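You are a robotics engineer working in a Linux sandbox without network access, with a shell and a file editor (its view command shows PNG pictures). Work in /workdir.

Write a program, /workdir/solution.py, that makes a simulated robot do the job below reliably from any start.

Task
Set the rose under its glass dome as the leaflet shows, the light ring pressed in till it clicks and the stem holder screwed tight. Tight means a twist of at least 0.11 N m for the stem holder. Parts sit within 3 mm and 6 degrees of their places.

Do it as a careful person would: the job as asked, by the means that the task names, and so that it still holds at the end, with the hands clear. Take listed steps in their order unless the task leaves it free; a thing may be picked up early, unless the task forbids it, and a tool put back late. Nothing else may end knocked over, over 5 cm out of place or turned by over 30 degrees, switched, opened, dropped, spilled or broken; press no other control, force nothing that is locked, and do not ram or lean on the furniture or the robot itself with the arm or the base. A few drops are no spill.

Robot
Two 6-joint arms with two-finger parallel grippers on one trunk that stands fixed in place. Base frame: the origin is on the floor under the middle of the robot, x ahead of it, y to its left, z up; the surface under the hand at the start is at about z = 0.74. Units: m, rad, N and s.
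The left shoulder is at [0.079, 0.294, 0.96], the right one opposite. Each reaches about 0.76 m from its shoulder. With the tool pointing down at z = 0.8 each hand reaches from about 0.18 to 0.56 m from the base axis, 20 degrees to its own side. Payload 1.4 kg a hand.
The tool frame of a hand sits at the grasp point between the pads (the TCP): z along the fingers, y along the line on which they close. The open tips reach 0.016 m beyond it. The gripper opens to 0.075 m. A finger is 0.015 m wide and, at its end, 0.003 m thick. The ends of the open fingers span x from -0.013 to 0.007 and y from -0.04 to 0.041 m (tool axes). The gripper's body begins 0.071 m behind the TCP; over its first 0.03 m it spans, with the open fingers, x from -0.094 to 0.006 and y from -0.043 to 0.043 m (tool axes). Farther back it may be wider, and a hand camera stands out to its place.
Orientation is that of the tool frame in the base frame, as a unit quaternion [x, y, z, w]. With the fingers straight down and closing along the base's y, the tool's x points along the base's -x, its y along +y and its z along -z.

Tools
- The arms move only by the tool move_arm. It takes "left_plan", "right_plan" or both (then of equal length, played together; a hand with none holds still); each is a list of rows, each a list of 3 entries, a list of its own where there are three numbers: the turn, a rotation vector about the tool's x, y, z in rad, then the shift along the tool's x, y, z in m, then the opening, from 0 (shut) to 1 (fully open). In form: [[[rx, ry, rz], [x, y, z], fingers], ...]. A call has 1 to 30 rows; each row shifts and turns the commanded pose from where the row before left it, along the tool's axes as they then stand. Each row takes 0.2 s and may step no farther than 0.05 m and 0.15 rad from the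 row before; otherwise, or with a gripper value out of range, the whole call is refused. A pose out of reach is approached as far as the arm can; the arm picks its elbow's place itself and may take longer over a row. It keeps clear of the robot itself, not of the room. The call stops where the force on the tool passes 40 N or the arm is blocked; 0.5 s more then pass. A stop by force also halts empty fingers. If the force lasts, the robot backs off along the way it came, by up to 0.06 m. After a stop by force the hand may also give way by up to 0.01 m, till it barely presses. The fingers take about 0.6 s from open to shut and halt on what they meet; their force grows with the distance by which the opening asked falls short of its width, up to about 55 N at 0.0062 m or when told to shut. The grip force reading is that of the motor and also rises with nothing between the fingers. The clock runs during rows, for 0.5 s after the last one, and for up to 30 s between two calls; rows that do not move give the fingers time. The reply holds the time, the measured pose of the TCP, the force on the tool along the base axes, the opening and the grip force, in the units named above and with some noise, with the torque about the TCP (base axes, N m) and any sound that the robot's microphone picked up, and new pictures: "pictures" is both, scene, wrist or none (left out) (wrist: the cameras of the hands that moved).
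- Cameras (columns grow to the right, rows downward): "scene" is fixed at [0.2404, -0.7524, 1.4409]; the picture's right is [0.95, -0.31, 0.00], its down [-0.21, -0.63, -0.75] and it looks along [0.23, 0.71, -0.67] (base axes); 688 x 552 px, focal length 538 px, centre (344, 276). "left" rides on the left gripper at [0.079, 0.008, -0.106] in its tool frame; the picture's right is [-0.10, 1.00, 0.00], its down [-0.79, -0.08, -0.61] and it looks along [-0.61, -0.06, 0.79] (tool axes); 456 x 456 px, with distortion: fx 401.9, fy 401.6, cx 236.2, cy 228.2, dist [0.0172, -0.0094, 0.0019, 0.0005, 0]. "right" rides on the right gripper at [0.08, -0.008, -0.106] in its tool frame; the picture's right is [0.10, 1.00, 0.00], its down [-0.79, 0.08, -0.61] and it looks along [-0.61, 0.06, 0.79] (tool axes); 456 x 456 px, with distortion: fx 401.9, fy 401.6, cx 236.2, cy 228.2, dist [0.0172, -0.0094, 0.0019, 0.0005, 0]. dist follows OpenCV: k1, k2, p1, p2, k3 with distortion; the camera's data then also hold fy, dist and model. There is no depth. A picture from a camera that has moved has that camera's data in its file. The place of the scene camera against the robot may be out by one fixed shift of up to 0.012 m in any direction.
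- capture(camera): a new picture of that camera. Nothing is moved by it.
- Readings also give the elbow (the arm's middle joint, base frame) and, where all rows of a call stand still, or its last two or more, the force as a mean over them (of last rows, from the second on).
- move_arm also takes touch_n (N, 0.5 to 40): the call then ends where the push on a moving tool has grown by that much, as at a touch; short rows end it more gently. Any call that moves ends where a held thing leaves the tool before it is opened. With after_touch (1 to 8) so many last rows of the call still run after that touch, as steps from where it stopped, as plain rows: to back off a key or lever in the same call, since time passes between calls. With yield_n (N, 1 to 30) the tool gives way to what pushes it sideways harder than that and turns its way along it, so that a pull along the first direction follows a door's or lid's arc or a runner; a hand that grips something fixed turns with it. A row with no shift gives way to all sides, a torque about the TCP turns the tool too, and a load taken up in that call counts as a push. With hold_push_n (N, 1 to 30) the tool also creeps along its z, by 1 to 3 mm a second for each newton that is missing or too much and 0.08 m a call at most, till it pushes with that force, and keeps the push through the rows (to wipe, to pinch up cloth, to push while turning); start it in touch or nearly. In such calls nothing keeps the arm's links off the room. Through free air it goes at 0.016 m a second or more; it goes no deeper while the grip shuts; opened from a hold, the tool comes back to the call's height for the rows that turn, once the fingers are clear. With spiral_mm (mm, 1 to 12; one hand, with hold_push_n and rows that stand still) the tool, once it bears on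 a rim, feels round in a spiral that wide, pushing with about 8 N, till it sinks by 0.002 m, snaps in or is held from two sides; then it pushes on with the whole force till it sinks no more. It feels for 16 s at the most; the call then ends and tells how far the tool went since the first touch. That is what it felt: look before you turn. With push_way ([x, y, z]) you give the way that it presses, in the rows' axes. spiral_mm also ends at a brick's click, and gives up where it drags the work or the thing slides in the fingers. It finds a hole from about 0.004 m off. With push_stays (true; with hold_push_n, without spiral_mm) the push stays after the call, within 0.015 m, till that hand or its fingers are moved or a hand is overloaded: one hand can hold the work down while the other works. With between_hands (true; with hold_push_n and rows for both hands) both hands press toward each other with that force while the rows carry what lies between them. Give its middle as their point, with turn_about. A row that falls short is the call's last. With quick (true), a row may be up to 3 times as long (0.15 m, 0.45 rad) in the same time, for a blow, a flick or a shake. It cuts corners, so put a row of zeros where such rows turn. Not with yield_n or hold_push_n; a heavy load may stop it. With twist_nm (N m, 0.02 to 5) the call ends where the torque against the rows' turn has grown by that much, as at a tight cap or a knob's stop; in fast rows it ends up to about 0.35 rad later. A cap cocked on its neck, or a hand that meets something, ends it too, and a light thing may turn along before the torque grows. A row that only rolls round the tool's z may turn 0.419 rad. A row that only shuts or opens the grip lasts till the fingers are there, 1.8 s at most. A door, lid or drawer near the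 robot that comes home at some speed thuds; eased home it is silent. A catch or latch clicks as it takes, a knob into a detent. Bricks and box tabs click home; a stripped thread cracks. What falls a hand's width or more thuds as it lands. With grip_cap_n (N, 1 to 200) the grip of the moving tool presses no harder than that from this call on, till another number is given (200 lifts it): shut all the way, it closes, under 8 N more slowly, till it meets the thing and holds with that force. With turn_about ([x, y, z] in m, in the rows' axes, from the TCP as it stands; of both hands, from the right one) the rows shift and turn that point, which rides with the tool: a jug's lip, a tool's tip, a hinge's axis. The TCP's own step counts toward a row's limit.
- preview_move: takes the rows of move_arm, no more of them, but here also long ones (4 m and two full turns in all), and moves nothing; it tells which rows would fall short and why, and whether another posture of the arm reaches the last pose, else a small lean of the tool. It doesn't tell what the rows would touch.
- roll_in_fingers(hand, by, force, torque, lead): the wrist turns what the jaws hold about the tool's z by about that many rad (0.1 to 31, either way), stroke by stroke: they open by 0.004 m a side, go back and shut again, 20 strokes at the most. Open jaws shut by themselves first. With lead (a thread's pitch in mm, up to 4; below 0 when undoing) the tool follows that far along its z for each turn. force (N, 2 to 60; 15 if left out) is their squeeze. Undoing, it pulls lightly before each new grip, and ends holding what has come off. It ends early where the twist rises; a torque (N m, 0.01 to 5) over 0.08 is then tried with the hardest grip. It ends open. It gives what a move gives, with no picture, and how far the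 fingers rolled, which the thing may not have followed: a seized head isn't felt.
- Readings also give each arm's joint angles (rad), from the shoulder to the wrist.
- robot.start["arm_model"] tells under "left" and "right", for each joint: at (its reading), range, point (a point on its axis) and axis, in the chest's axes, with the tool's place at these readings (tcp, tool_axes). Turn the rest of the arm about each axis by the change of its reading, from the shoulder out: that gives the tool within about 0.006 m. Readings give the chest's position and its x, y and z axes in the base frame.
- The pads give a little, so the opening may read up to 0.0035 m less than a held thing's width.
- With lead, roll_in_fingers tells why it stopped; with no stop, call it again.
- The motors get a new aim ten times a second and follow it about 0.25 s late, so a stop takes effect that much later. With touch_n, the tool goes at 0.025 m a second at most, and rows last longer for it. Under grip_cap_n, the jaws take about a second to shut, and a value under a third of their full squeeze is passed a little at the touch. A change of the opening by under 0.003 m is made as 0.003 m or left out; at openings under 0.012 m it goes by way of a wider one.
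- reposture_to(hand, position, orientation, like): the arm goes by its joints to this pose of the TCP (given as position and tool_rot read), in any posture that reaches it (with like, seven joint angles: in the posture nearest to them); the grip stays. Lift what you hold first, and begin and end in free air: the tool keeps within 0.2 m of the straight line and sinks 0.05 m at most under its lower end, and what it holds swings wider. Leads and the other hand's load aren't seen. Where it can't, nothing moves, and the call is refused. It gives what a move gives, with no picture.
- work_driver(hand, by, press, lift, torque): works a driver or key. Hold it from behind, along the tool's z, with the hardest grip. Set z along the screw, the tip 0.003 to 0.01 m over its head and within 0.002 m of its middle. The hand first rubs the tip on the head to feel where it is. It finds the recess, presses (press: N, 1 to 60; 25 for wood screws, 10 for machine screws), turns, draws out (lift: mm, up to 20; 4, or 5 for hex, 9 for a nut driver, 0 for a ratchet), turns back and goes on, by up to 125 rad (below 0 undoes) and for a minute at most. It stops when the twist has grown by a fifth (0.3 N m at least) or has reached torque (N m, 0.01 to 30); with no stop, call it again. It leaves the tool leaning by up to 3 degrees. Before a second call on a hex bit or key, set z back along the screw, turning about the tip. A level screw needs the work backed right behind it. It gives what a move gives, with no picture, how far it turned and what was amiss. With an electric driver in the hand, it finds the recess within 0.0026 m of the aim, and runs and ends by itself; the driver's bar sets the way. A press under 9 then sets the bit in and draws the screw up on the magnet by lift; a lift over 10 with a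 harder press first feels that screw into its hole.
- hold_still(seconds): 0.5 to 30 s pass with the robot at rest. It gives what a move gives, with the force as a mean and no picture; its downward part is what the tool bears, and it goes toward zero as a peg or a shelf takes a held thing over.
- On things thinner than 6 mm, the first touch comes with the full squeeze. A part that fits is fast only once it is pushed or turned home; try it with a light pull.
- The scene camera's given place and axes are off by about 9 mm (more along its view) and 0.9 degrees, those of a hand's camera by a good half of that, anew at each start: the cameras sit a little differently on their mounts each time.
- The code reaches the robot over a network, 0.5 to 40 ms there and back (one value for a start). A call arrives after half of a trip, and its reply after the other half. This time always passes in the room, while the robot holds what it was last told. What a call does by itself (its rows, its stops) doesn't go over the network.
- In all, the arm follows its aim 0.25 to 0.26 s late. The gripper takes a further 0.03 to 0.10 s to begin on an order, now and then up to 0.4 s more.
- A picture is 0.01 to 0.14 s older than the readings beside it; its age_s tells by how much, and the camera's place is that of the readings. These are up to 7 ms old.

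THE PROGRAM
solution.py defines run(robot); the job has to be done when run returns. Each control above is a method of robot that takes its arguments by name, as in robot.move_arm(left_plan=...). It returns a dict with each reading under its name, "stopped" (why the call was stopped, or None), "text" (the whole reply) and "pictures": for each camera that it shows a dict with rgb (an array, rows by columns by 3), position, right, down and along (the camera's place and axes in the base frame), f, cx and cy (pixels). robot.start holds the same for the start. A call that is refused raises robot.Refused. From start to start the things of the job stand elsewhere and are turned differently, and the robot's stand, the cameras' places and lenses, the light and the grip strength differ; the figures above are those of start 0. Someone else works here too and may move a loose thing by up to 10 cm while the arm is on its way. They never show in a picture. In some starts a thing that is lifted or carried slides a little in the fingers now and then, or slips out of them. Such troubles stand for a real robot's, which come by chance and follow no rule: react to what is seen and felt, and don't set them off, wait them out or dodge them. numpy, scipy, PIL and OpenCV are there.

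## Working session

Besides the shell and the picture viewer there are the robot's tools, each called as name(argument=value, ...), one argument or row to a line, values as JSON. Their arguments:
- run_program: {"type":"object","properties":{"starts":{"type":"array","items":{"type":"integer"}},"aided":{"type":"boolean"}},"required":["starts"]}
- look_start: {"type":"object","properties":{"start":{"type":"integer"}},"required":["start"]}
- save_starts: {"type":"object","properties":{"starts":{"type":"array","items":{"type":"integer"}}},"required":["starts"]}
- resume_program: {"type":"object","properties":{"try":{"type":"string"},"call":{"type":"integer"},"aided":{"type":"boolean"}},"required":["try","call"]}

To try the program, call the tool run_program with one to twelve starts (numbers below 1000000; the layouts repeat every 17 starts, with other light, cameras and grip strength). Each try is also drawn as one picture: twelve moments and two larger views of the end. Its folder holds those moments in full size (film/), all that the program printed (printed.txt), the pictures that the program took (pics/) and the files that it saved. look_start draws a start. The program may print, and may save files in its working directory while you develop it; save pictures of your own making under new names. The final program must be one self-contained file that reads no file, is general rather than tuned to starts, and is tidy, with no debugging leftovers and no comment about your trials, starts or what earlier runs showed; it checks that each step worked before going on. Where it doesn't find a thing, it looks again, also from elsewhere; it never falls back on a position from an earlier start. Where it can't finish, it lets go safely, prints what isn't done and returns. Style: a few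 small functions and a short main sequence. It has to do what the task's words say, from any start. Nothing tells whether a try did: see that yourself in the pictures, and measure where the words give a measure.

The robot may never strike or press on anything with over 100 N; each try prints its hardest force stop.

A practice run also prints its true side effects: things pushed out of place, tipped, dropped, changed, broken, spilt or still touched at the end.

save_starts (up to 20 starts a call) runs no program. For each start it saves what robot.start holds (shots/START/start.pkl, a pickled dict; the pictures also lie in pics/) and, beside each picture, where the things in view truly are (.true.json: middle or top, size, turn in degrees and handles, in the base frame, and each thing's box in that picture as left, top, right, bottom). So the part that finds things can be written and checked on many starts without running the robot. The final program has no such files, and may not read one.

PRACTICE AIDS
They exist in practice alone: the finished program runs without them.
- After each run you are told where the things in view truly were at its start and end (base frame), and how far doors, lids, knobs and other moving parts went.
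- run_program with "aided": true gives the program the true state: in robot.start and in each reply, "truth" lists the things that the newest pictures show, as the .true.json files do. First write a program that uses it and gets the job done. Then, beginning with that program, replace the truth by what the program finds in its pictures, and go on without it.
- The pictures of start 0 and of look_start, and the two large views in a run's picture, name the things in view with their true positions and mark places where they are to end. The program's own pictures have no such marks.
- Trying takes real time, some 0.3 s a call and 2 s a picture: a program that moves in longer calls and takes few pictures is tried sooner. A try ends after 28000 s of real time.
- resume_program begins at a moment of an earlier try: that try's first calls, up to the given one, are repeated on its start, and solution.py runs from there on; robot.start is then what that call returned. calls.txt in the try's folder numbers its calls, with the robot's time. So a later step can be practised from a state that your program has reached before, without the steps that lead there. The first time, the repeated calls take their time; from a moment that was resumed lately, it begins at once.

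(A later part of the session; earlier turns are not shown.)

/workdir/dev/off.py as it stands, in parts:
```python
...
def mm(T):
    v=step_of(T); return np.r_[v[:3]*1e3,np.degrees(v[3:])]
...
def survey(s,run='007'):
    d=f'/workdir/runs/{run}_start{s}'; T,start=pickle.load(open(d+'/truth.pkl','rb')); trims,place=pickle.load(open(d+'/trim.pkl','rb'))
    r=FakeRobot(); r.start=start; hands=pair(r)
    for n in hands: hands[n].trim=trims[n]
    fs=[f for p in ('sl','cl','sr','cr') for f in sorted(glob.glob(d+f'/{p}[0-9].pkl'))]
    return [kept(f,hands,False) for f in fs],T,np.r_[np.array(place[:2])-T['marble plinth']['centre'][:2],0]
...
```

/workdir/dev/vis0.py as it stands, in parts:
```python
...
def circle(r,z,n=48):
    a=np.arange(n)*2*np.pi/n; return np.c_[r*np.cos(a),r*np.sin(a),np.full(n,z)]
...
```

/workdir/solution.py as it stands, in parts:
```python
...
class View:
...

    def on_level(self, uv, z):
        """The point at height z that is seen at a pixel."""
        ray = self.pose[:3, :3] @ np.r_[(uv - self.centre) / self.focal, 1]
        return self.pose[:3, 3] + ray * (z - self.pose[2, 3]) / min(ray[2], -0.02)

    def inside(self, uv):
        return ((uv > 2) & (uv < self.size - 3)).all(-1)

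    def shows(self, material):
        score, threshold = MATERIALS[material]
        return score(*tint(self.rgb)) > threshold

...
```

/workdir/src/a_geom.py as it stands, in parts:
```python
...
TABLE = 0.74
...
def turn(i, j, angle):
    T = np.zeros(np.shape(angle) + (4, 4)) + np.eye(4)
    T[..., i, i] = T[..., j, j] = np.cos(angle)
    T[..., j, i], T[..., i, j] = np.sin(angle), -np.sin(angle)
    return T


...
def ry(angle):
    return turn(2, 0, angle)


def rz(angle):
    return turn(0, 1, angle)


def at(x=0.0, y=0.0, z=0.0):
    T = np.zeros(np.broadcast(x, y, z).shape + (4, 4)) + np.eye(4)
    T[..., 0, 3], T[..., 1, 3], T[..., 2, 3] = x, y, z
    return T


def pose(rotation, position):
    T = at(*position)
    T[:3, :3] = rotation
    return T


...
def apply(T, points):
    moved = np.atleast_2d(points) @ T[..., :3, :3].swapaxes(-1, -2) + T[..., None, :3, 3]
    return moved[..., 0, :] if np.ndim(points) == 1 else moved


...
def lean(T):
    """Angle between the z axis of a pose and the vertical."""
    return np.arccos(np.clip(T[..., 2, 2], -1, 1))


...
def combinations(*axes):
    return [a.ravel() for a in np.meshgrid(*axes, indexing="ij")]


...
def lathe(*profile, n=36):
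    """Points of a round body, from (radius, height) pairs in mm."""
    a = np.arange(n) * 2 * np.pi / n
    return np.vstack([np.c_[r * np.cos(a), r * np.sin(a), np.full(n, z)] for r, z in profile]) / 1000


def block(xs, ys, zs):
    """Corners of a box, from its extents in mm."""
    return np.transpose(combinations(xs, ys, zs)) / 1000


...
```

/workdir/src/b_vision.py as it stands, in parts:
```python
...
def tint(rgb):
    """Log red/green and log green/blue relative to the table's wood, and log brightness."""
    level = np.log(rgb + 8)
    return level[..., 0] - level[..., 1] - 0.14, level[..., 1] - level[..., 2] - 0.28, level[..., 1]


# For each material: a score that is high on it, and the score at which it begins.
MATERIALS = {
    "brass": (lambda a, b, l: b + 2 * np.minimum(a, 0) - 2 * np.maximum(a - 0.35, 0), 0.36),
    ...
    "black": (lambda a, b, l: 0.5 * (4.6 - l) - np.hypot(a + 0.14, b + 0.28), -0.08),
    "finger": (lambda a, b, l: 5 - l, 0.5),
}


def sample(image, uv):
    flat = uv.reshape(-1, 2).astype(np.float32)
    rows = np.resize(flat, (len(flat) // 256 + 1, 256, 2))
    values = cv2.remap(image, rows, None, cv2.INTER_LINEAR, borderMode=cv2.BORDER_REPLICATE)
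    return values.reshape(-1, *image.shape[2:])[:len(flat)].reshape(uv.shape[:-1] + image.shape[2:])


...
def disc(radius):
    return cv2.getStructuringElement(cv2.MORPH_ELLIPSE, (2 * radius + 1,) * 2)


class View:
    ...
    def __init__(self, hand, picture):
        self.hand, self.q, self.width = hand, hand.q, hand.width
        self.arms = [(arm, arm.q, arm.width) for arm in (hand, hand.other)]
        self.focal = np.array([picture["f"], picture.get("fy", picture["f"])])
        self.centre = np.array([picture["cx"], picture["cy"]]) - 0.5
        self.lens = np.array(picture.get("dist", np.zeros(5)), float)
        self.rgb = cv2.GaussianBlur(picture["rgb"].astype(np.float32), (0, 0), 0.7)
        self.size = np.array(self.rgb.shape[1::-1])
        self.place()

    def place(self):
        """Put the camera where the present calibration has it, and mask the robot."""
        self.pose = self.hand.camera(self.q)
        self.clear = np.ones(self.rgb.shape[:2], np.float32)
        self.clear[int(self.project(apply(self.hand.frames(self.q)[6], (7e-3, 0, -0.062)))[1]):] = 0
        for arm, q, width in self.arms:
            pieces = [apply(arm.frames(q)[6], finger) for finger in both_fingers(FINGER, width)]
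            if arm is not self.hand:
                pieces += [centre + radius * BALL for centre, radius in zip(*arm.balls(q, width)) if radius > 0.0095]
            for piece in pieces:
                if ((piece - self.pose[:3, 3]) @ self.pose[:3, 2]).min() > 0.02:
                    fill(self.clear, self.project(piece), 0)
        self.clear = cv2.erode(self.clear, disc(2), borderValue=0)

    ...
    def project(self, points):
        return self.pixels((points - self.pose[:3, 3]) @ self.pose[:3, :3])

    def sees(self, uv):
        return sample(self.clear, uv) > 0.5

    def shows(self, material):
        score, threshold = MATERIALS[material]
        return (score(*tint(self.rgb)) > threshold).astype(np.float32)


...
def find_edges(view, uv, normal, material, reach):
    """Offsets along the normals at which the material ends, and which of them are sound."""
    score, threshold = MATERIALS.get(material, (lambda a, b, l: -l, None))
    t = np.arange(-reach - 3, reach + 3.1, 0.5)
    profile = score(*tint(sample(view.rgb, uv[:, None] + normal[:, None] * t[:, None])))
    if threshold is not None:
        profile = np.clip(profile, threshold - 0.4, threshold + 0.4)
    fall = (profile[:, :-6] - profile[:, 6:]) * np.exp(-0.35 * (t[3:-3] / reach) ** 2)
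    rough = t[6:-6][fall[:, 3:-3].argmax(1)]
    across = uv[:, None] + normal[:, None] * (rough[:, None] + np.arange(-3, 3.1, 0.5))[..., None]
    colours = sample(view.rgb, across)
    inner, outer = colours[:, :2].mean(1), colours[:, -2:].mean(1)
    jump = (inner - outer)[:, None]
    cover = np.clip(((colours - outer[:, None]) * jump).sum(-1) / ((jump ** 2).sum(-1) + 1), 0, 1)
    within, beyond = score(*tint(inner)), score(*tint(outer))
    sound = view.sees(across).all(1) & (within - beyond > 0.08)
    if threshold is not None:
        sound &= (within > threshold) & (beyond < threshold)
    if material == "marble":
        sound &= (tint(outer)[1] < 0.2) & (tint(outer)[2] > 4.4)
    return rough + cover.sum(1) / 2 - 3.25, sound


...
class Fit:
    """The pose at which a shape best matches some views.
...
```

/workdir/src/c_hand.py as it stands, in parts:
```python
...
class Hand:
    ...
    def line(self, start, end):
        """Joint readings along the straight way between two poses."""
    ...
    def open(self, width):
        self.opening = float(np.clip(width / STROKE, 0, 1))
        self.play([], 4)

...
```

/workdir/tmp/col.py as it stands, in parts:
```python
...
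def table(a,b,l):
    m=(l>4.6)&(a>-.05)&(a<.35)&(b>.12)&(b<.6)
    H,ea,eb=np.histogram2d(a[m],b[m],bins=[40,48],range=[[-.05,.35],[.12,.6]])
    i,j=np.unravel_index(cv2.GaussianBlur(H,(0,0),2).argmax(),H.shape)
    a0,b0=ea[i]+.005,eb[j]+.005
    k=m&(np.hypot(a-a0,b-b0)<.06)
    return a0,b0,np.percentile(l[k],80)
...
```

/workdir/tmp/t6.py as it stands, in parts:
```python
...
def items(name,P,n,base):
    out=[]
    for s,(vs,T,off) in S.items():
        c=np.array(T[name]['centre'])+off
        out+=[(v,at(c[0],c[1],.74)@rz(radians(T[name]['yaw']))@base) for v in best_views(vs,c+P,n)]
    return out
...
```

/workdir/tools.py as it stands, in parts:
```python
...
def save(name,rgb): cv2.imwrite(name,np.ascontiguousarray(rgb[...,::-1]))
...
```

View /workdir/tmp/a.png

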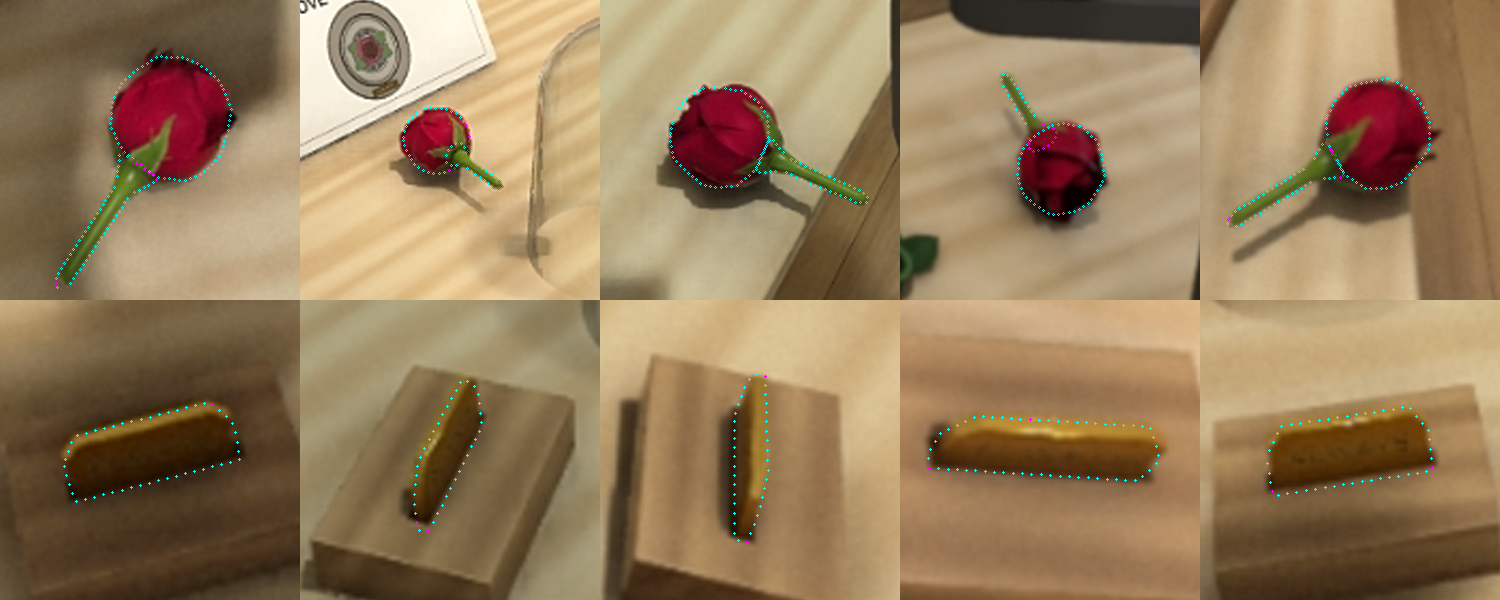

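```bash
cd /workdir
cat > tmp/t7.py <<'E'
exec(open('/workdir/dev/off.py').read())
im=np.full((2*330,5*300,3),255,np.uint8)
for i,s in enumerate((0,1,2,3,4,5,7,8,10)):
    vs,T,off=survey(s)
    tab,blk=[],[]
    for name in ('left','right'):
        tb,bk=[],[]
        for v in vs:
            if v.hand.name!=name: continue
            c=np.array(T['marble plinth']['centre'])
            P=np.transpose(combinations(np.arange(-.16,.16,.012)+c[0],np.arange(-.2,.2,.012)+c[1],[.74]))
            ok=P[:,0]>.3
            for n,t in T.items(): ok&=norm(P[:,:2]-t['centre'][:2],axis=1)>t['size'][0]/2+t['size'][2]+.01
            uv=v.project(P[ok]); uv=uv[v.sees(uv)]
            if len(uv): tb.append(np.transpose(tint(sample(cv2.blur(v.rgb,(3,3)),uv))))
            t=T['rose block']; P=apply(at(*t['centre'])@rz(radians(t['yaw'])),block((-20,-12,12,20),(-20,-12,12,20),(15,)))+off
            uv=v.project(P); uv=uv[v.sees(uv)]
            if len(uv): bk.append(np.transpose(tint(sample(cv2.blur(v.rgb,(3,3)),uv))))
        tb=np.vstack(tb); bk=np.vstack(bk); m=np.median(tb,0); m[2]=0; tab.append(tb-m); blk.append(bk-m); print(s,name,m[:2],end=' ')
    print()
    for X,col in ((np.vstack(tab),(0,120,255)),(np.vstack(blk),(255,0,0))):
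        for a,b,l in X[::max(1,len(X)//1500)]:
            u,w=(a+b)*500+100,(5.6-l)*200
            if 0<u<300 and 0<w<330: cv2.circle(im,(int(i%5*300+u),int(i//5*330+w)),0,col)
    cv2.line(im,(i%5*300+100,i//5*330),(i%5*300+100,i//5*330+320),(0,0,0))
save('/workdir/tmp/a.png',im)
E
python tmp/t7.py
```

```text
0 left [ 0.02 -0.02] 0 right [-0.03 -0.08] 
1 left [0.02 0.01] 1 right [0.02 0.02] 
2 left [-0.   -0.01] 2 right [0.02 0.02] 
3 left [-0.06 -0.02] 3 right [0.04 0.03] Traceback (most recent call last):
  File "/workdir/tmp/t7.py", line 19, in <module>
    tb=np.vstack(tb); bk=np.vstack(bk); m=np.median(tb,0); m[2]=0; tab.append(tb-m); blk.append(bk-m); print(s,name,m[:2],end=' ')
    return _nx.concatenate(arrs, 0, dtype=dtype, casting=casting)
           ~~~~~~~~~~~~~~~^^^^^^^^^^^^^^^^^^^^^^^^^^^^^^^^^^^^^^^
ValueError: need at least one array to concatenate
```

View /workdir/tmp/a.png

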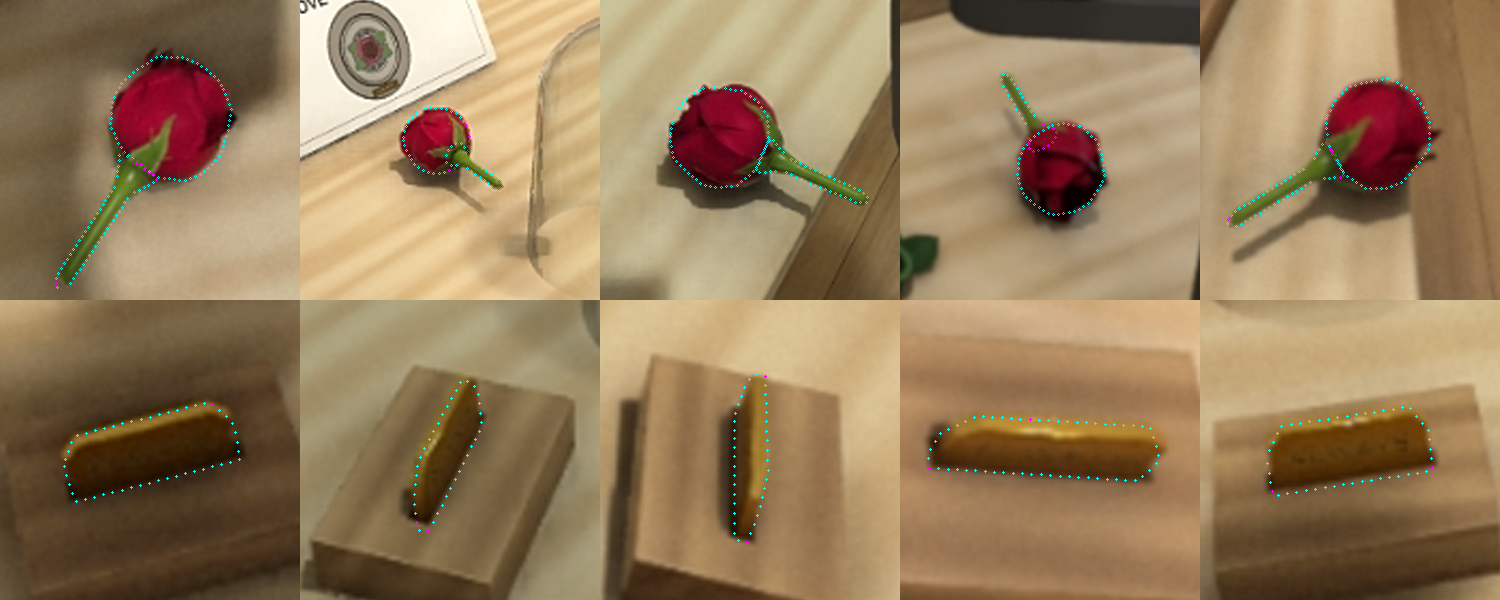

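```bash
cd /workdir && python - <<'E'
exec(open('/workdir/dev/off.py').read())
vs,T,off=survey(4)
print([round(v.clear.mean(),2) for v in vs]); print(T['rose block'],off)
for v in vs[:16]: print(v.project(np.array(T['rose block']['centre'])).round(),end='')
E
sed -i "s/tb=np.vstack(tb); bk=np.vstack(bk);/tb=np.vstack(tb); bk=np.vstack(bk+[np.zeros((0,3))]);/" tmp/t7.py; python tmp/t7.py
```

```text
[np.float32(0.65), np.float32(0.65), np.float32(0.65), np.float32(0.65), np.float32(0.65), np.float32(0.65), np.float32(0.65), np.float32(0.65), np.float32(0.65), np.float32(0.65), np.float32(0.65), np.float32(0.65), np.float32(0.65), np.float32(0.65), np.float32(0.65), np.float32(0.65), np.float32(0.7), np.float32(0.7), np.float32(0.7), np.float32(0.7), np.float32(0.7), np.float32(0.7), np.float32(0.7), np.float32(0.7), np.float32(0.7), np.float32(0.7), np.float32(0.7), np.float32(0.7), np.float32(0.7), np.float32(0.7), np.float32(0.7), np.float32(0.7)]
{'name': 'rose block', 'centre': [0.35, -0.095, 0.755], 'size': [0.06, 0.06, 0.03], 'yaw': -90.0, 'tilt': 0, 'foot_top_z': [0.74, 0.77]} [-0.  0.  0.]
[-558. -222.][-108.  160.][121. 230.][290. 176.][148.  74.][169.  28.][-111.  -35.][-577. -283.][-2644. -1737.][ 19. 332.][266. 322.][115. 183.][ 96. 284.][ 86. 136.][275. -83.][279. -14.]0 left [ 0.02 -0.02] 0 right [-0.03 -0.08] 
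1 left [0.02 0.01] 1 right [0.02 0.02] 
2 left [-0.   -0.01] 2 right [0.02 0.02] 
3 left [-0.06 -0.02] 3 right [0.04 0.03] Traceback (most recent call last):
  File "/workdir/tmp/t7.py", line 19, in <module>
    tb=np.vstack(tb); bk=np.vstack(bk+[np.zeros((0,3))]); m=np.median(tb,0); m[2]=0; tab.append(tb-m); blk.append(bk-m); print(s,name,m[:2],end=' ')
    return _nx.concatenate(arrs, 0, dtype=dtype, casting=casting)
           ~~~~~~~~~~~~~~~^^^^^^^^^^^^^^^^^^^^^^^^^^^^^^^^^^^^^^^
ValueError: need at least one array to concatenate
```

View /workdir/tmp/a.png

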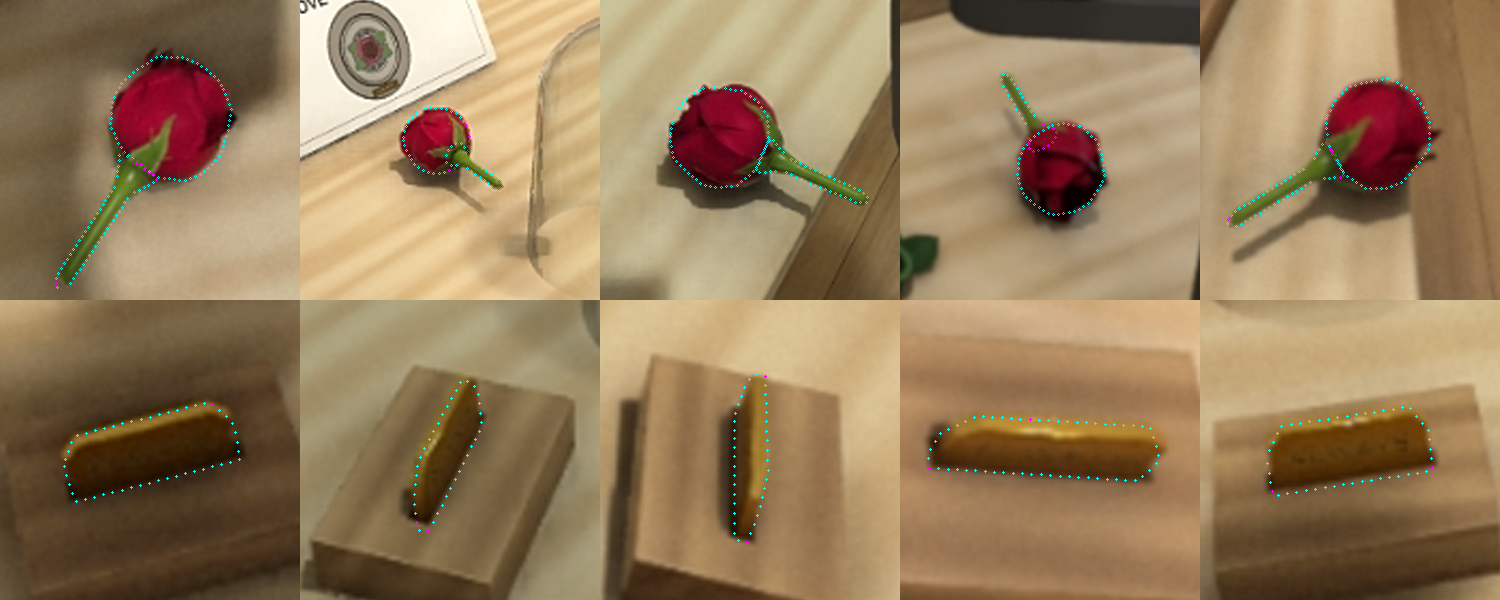

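```bash
cd /workdir && rm tmp/a.png; sed -i "s/for n,t in T.items(): ok&=norm(P\[:,:2\]-t\['centre'\]\[:2\],axis=1)>t\['size'\]\[0\]\/2+t\['size'\]\[2\]+.01/for n,t in T.items(): ok\&=(P[:,0]<.6)\&(norm(P[:,:2]-t['centre'][:2],axis=1)>min(.09,t['size'][0]\/2+t['size'][2]+.01))/" tmp/t7.py; python tmp/t7.py
```

```text
0 left [0.03 0.  ] 0 right [-0.   -0.01] 
1 left [ 0.   -0.01] 1 right [0.01 0.01] 
2 left [-0.01 -0.  ] 2 right [0.03 0.03] 
3 left [-0.06 -0.03] 3 right [0.03 0.02] 
4 left [0.   0.01] 4 right [-0.   -0.01] 
5 left [-0. -0.] 5 right [0.04 0.  ] 
7 left [0.02 0.  ] 7 right [-0.01 -0.02] 
8 left [ 0.   -0.01] 8 right [-0.01 -0.01] 
10 left [ 0.   -0.01] 10 right [-0.04 -0.02] 
```

View /workdir/tmp/a.png

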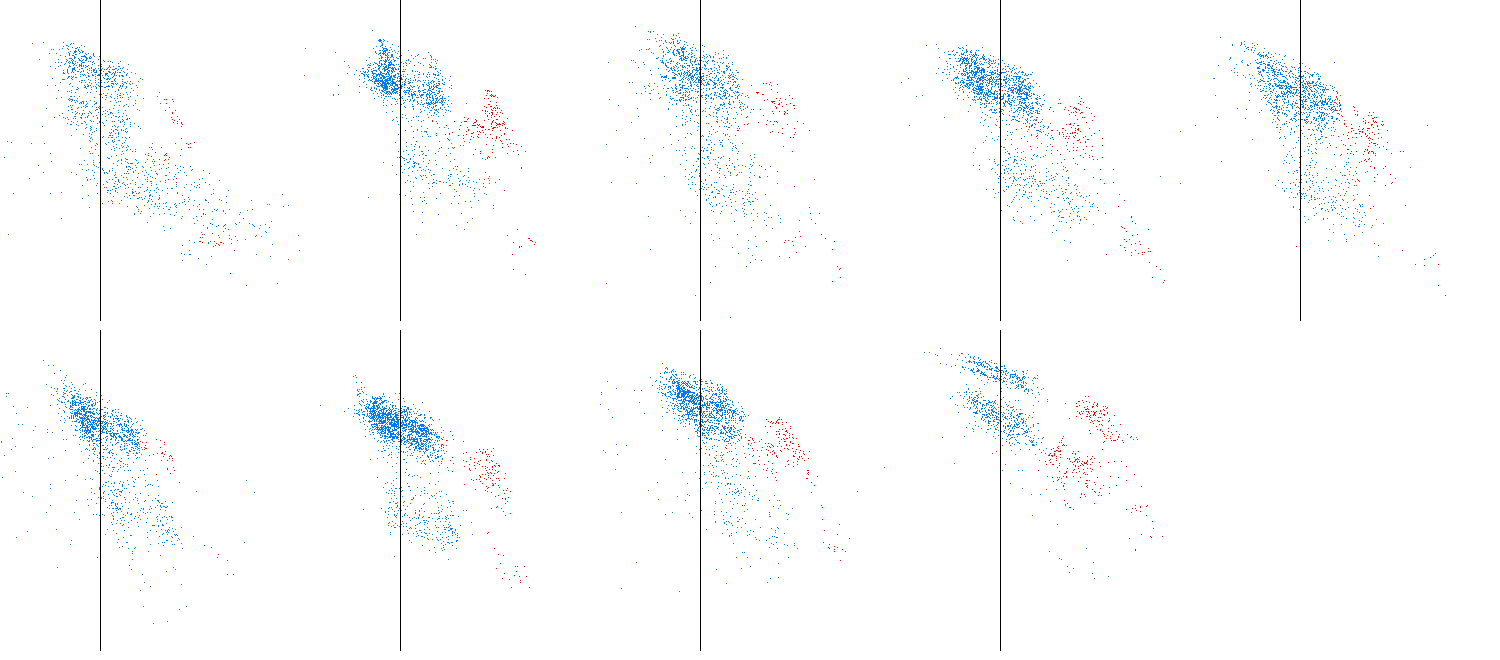

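```bash
cd /workdir && python - <<'E'
s=open('src/b_vision.py').read()
s=s.replace('''# For each material: a score that is high on it, and the score at which it begins.
MATERIALS = {''','''def balanced(rgb):
    """The picture, smoothed and rid of the camera's colour cast where it shows enough of the table."""
    rgb = cv2.GaussianBlur(rgb.astype(np.float32), (0, 0), 0.7)
    a, b, l = tint(rgb[::4, ::4])
    wood = (np.abs(a) < 0.12) & (np.abs(b) < 0.12) & (l > 4.9)
    if wood.sum() > 500:
        rgb *= np.exp([-np.median(a[wood]), 0, np.median(b[wood])]).astype(np.float32)
    return rgb


# For each material: a score that is high on it, and the score at which it begins.
MATERIALS = {''')
s=s.replace('''    "finger": (lambda a, b, l: 5 - l, 0.5),
}''','''    "finger": (lambda a, b, l: 5 - l, 0.5),
    "hole": (lambda a, b, l: 5 - l, 1.1),
    "oak": (lambda a, b, l: 1.5 * a + 0.25 * (5.2 - l), 0.14),
    "glass": (lambda a, b, l: -l, None),
    "table": (lambda a, b, l: -np.maximum(np.hypot(a, b), 0.2 * (5.3 - l)), -0.08),
    "wood": (lambda a, b, l: -np.hypot(a - 0.05, 0.7 * (b - 0.11)), -0.17),
}''')
s=s.replace("self.rgb = cv2.GaussianBlur(picture[\"rgb\"].astype(np.float32), (0, 0), 0.7)\n        self.size = np.array(self.rgb.shape[1::-1])\n","self.rgb, self.masks = balanced(picture[\"rgb\"]), {}\n")
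s=s.replace('''    def shows(self, material):
        score, threshold = MATERIALS[material]
        return (score(*tint(self.rgb)) > threshold).astype(np.float32)
''','''    def on_level(self, uv, z):
        """The point at height z that is seen at a pixel."""
        ray = self.pose[:3, :3] @ np.r_[(uv - self.centre) / self.focal, 1]
        return self.pose[:3, 3] + ray * (z - self.pose[2, 3]) / min(ray[2], -0.02)

    def shows(self, material):
        if material not in self.masks:
            score, threshold = MATERIALS[material]
            self.masks[material] = (score(*tint(self.rgb)) > threshold).astype(np.uint8)
        return self.masks[material]
''')
s=s.replace("score, threshold = MATERIALS.get(material, (lambda a, b, l: -l, None))","score, threshold = MATERIALS[material]")
s=s.replace('''    if threshold is not None:
        sound &= (within''','''    if material not in ("glass", "oak"):
        sound &= (within''')
s=s.replace("self.clear = np.ones(self.rgb.shape[:2], np.float32)","self.clear = np.ones(self.rgb.shape[:2], np.uint8)").replace("return sample(self.clear, uv) > 0.5","return sample(self.clear, uv) > 0")
open('src/b_vision.py','w').write(s)
E
cat > src/d_shapes.py <<'E'
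# ---------------------------------------------------------------- the things on the table

def leaf(x_side, y_side):
    base, tip = np.array([9.4, 4.1, 1.6]), np.array([35.7, 15.9, 6.2])
    widths = ((0, 0.3), (0.15, 0.75), (0.38, 1), (0.6, 0.85), (0.8, 0.48), (1, 0))
    return np.array([base + (tip - base) * along + np.multiply(edge, wide) for along, wide in widths
                     for edge in ((-4.2, 9.4, 1.8), (4.2, -9.4, 1.8))]) * (x_side, y_side, 1) / 1000


def plate_outline(foot):
    return np.vstack([block((-20, 20), (-1.5, 1.5), (foot, 22)), block((-16, 16), (-1.5, 1.5), (27,))])


class Thing:
    """Something that is recognised by its shape; the first piece's material is what it is sought by.

    `rests` are the ways in which it can lie on the table, each a pose and the turn about the
    vertical, in degrees, after which it looks the same again.
    """

    def __init__(self, name, shape, *rests):
        self.name, self.shape, self.rests = name, shape, rests
        self.pose, self.rest, self.seated = None, rests[0], False
        self.corners = np.vstack([corners for _, corners in shape])
        self.radius = norm(self.corners[:, :2], axis=1).max()

    @property
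    def spot(self):
        """Where it stands on the table."""
        return self.pose @ inv(self.rest[0])

    def solids(self):
        return [apply(self.pose, corners) for _, corners in self.shape]


def make_things():
    upright = np.eye(4)
    cap = [(47.85 * np.cos(a), 99.6 + 41.6 * np.sin(a)) for a in np.linspace(0, 1.4, 7)]
    bloom = (8.7, 47), (16, 51), (19.9, 57), (21.3, 64), (19.4, 72), (16.6, 79), (9.7, 84)
    things = [
        Thing("plinth", [("marble", lathe((68, 4), (68, 26), (66.8, 27.3), n=72)),
                         ("groove", lathe((46.65, 26.8), n=72)),
                         ("brass", block((-23.3, 23.3), (-60.4, -51.7), (27.3, 35.7))),
                         ("brass", lathe((2.6, 30), (2.6, 52.5), (1.6, 53.5), n=16))], (upright, 360)),
        Thing("dome", [("brass", lathe((10.6, 151.9), (10.6, 162.4), (6.9, 165))),
                       ("brass", lathe((10.5, 137.4), (10.5, 141.4))),
                       ("glass", lathe((47.85, 0), *cap, n=48))], (upright, 0)),
        Thing("ring", [("black", lathe((29.1, 0), (29.1, 11.8), n=48))], (upright, 0)),
        Thing("moss", [("green", lathe((18.9, 0), (18.9, 20.1), (15.2, 24)))], (upright, 0)),
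        Thing("sprig", [("green", lathe((10.5, 0), (10.5, 14.8)))]
              + [("green", leaf(x, y)) for x in (1, -1) for y in (1, -1)], (upright, 180)),
        Thing("rose", [("red", lathe(*bloom, n=24)), ("green", lathe((1, 0), (2.5, 3), (3, 36), n=16)),
                       ("green", lathe((3, 36), (7, 44), n=16))],
              (at(z=0.021) @ ry(np.pi / 2) @ at(z=-0.065), 360)),
        Thing("holder", [("brass", lathe((12.9, 0), (12.9, 10.7))), ("brass", lathe((6.8, 10.7), (6.8, 33.9)))],
              (at(z=0.0118) @ ry(radians(104.5)) @ at(z=-0.014), 360), (upright, 0)),
        Thing("plate", [("brass", plate_outline(6)), ("oak", block((-35, 35), (-25, 25), (-12, 8)))],
              (at(z=0.012), 180)),
        Thing("rose block", [("hole", lathe((4, 30), n=12)), ("oak", block((-30, 30), (-30, 30), (0, 30)))],
              (upright, 90))]
    return {thing.name: thing for thing in things}


def blobs(view, thing, rest):
    """Places on the table at which a patch of the thing's colour has about the right size."""
    material = thing.shape[0][0]
    corners = apply(rest, np.vstack([corners for kind, corners in thing.shape if kind == material]))
    mask = cv2.morphologyEx(view.shows(material), cv2.MORPH_CLOSE, disc(2)) * view.clear
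    _, _, stats, centres = cv2.connectedComponentsWithStats(mask)
    for area, uv in zip(stats[1:, 4], centres[1:]):
        if area > 20:
            place = view.on_level(uv, TABLE + corners[:, 2].mean())
            whole = cv2.contourArea(cv2.convexHull(view.project(corners + (*place[:2], TABLE)).astype(np.float32)))
            if 0.2 * whole < area < 1.7 * whole and norm(place - view.pose[:3, 3]) < 0.6 and norm(place[:2]) < 0.9:
                yield place[:2]


def rough_pose(view, thing, rest, place):
    """The pose near a place at which points inside the thing best fall on their colours."""
    shifts = np.linspace(-0.25, 0.25, 5) * thing.radius
    x, y, yaw = combinations(shifts, shifts, radians(np.arange(0, max(rest[1], 1), 10)))
    poses = at(place[0] + x, place[1] + y, TABLE) @ rz(yaw) @ rest[0]
    score = -np.hypot(x, y)
    for material, corners in thing.shape:
        if material not in ("groove", "glass"):
            inner = corners[::len(corners) // 20 + 1] * 0.8 + corners.mean(0) * 0.2
            uv = view.project(apply(poses, inner))
            score = score + np.where(view.sees(uv), sample(view.shows(material), uv), 0.4).mean(1)
    return poses[score.argmax()]


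def fit_resting(views, thing, T, spread, reaches=(10, 6, 4, 3)):
    """Fit a thing that rests on the table; spread is in mm across and up, and degrees of tilt and turn."""
    rest = pose(T[:3, :3], (0, 0, 0))
    across, up, tilt, spin = spread
    shape = [(material, apply(rest, corners)) for material, corners in thing.shape] if lean(T) > 1 else thing.shape
    fit = Fit(views, shape, at(*T[:3, 3]) if lean(T) > 1 else T, (across, across, up, tilt, tilt, spin), reaches)
    fit.whole = fit.pose @ rest if lean(T) > 1 else fit.pose
    return fit


def search(view, thing, slack=3.0):
    """Fits of all that looks like the thing in a view; slack is the calibration's error in mm."""
    found = []
    for rest in thing.rests:
        for place in blobs(view, thing, rest[0]):
            spot = rough_pose(view, thing, rest, place) @ inv(rest[0])
            shape = [(material, apply(rest[0], corners)) for material, corners in thing.shape]
            fit = Fit([view], shape, spot, (15, 15, slack, slack / 4, slack / 4, 12 if rest[1] else 0.01),
                      (14, 10, 6, 4, 3))
            fit.rest = rest
            found.append(fit)
    return found


E
python - <<'E'
s=open('/workdir/src/d_shapes.py').read()
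a=s.index('def fit_resting'); b=s.index('def search')
open('/workdir/src/d_shapes.py','w').write(s[:a]+s[b:])
E
cat > tmp/t8.py <<'E'
exec(open('/workdir/dev/off.py').read())
N=dict(plinth='marble plinth',dome='glass dome',ring='light ring',moss='moss cushion',sprig='leaf sprig',rose='rose head',holder='stem holder',plate='name plate'); N['rose block']='rose block'
things=make_things(); good={n:[] for n in N}; bad={n:[] for n in N}
for s in (0,1,2,3,4,5,8,10):
    vs,T,off=survey(s); t0=time.time(); line=''
    for n,th in things.items():
        g=[]
        for i,v in enumerate(vs):
            for f in search(v,th):
                e=norm(f.pose[:2,3]-T[N[n]]['centre'][:2])
                if e<(.03 if n=='rose' else .012): g.append(f); good[n].append((f.share,f.count))
                else: bad[n].append((round(f.share,2),f.count,s,i,f.pose[:2,3].round(2).tolist()))
        line+=f' {n}:{sum(f.share>.6 for f in g)}/{len(g)}'
    print(s,'%.1fs'%(time.time()-t0),line)
for n in N:
    print(n,np.percentile(good[n],[10,30,50,90],axis=0).T.round(2).tolist(),len(bad[n]),sorted(bad[n],key=lambda b:-b[0]*min(b[1],40))[:3])
E
python tmp/t8.py
```

```text
0 4.1s  plinth:14/15 dome:4/4 ring:5/7 moss:9/9 sprig:12/12 rose:1/1 holder:14/29 plate:2/2 rose block:3/3
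1 4.4s  plinth:15/18 dome:3/3 ring:14/15 moss:18/19 sprig:15/15 rose:1/3 holder:19/37 plate:1/2 rose block:6/7
2 4.1s  plinth:21/24 dome:5/5 ring:12/13 moss:19/19 sprig:13/13 rose:2/2 holder:10/17 plate:0/1 rose block:3/3
3 4.2s  plinth:19/21 dome:4/4 ring:9/9 moss:15/15 sprig:11/11 rose:7/8 holder:3/8 plate:9/9 rose block:11/13
4 5.0s  plinth:22/23 dome:10/10 ring:13/14 moss:7/7 sprig:16/16 rose:9/11 holder:12/22 plate:6/6 rose block:7/8
5 4.7s  plinth:21/22 dome:6/6 ring:19/19 moss:15/15 sprig:15/15 rose:0/0 holder:20/33 plate:3/3 rose block:0/1
8 4.3s  plinth:19/19 dome:4/4 ring:10/16 moss:16/16 sprig:7/8 rose:7/9 holder:5/16 plate:11/11 rose block:3/7
10 3.9s  plinth:15/18 dome:6/6 ring:4/7 moss:20/20 sprig:5/5 rose:6/7 holder:3/8 plate:12/12 rose block:4/4
plinth [[0.61, 0.69, 0.74, 0.84], [114.4, 193.7, 234.5, 325.1]] 139 [(0.32, 22, 2, 18, [0.65, -0.03]), (0.22, 32, 2, 21, [0.66, -0.03]), (0.23, 30, 3, 27, [0.71, 0.02])]
dome [[0.66, 0.74, 0.79, 0.91], [84.7, 116.6, 140.0, 187.1]] 211 [(0.36, 61, 10, 21, [0.35, 0.23]), (0.32, 39, 4, 10, [0.47, 0.16]), (0.31, 77, 0, 18, [0.37, -0.06])]
ring [[0.59, 0.69, 0.72, 0.84], [22.9, 36.7, 45.0, 68.1]] 131 [(0.69, 64, 2, 26, [0.48, -0.01]), (0.69, 64, 2, 26, [0.48, -0.01]), (0.64, 57, 4, 31, [0.5, 0.03])]
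moss [[0.94, 0.98, 1.0, 1.0], [25.0, 38.0, 47.0, 65.0]] 127 [(0.53, 37, 4, 14, [0.38, 0.07]), (0.59, 17, 4, 3, [0.38, 0.06]), (0.37, 26, 2, 29, [0.35, -0.04])]
sprig [[0.83, 0.89, 0.92, 0.98], [36.8, 55.0, 69.0, 99.4]] 121 [(0.88, 49, 1, 9, [0.56, -0.04]), (0.48, 22, 8, 28, [0.3, 0.25]), (0.39, 25, 10, 11, [0.55, 0.18])]
rose [[0.46, 0.65, 0.7, 0.82], [21.0, 37.0, 60.0, 90.0]] 41 [(0.91, 20, 10, 8, [0.63, 0.62]), (0.66, 25, 1, 16, [0.43, -0.65]), (0.8, 20, 10, 8, [0.62, 0.64])]
holder [[0.3, 0.42, 0.61, 1.0], [11.0, 15.0, 23.5, 52.3]] 487 [(0.88, 29, 8, 6, [0.59, 0.26]), (0.85, 23, 4, 5, [0.44, 0.0]), (1.0, 19, 1, 24, [0.51, -0.43])]
plate [[0.66, 0.74, 0.84, 0.95], [53.0, 74.0, 96.0, 132.5]] 280 [(0.81, 44, 8, 26, [0.56, 0.01]), (0.58, 42, 4, 4, [0.34, -0.19]), (0.47, 50, 5, 23, [0.78, -0.28])]
rose block [[0.47, 0.67, 0.77, 0.9], [25.0, 70.0, 91.0, 121.0]] 408 [(0.87, 45, 4, 4, [0.34, -0.2]), (0.8, 57, 0, 17, [0.49, -0.36]), (0.79, 53, 8, 11, [0.57, 0.01])]
```

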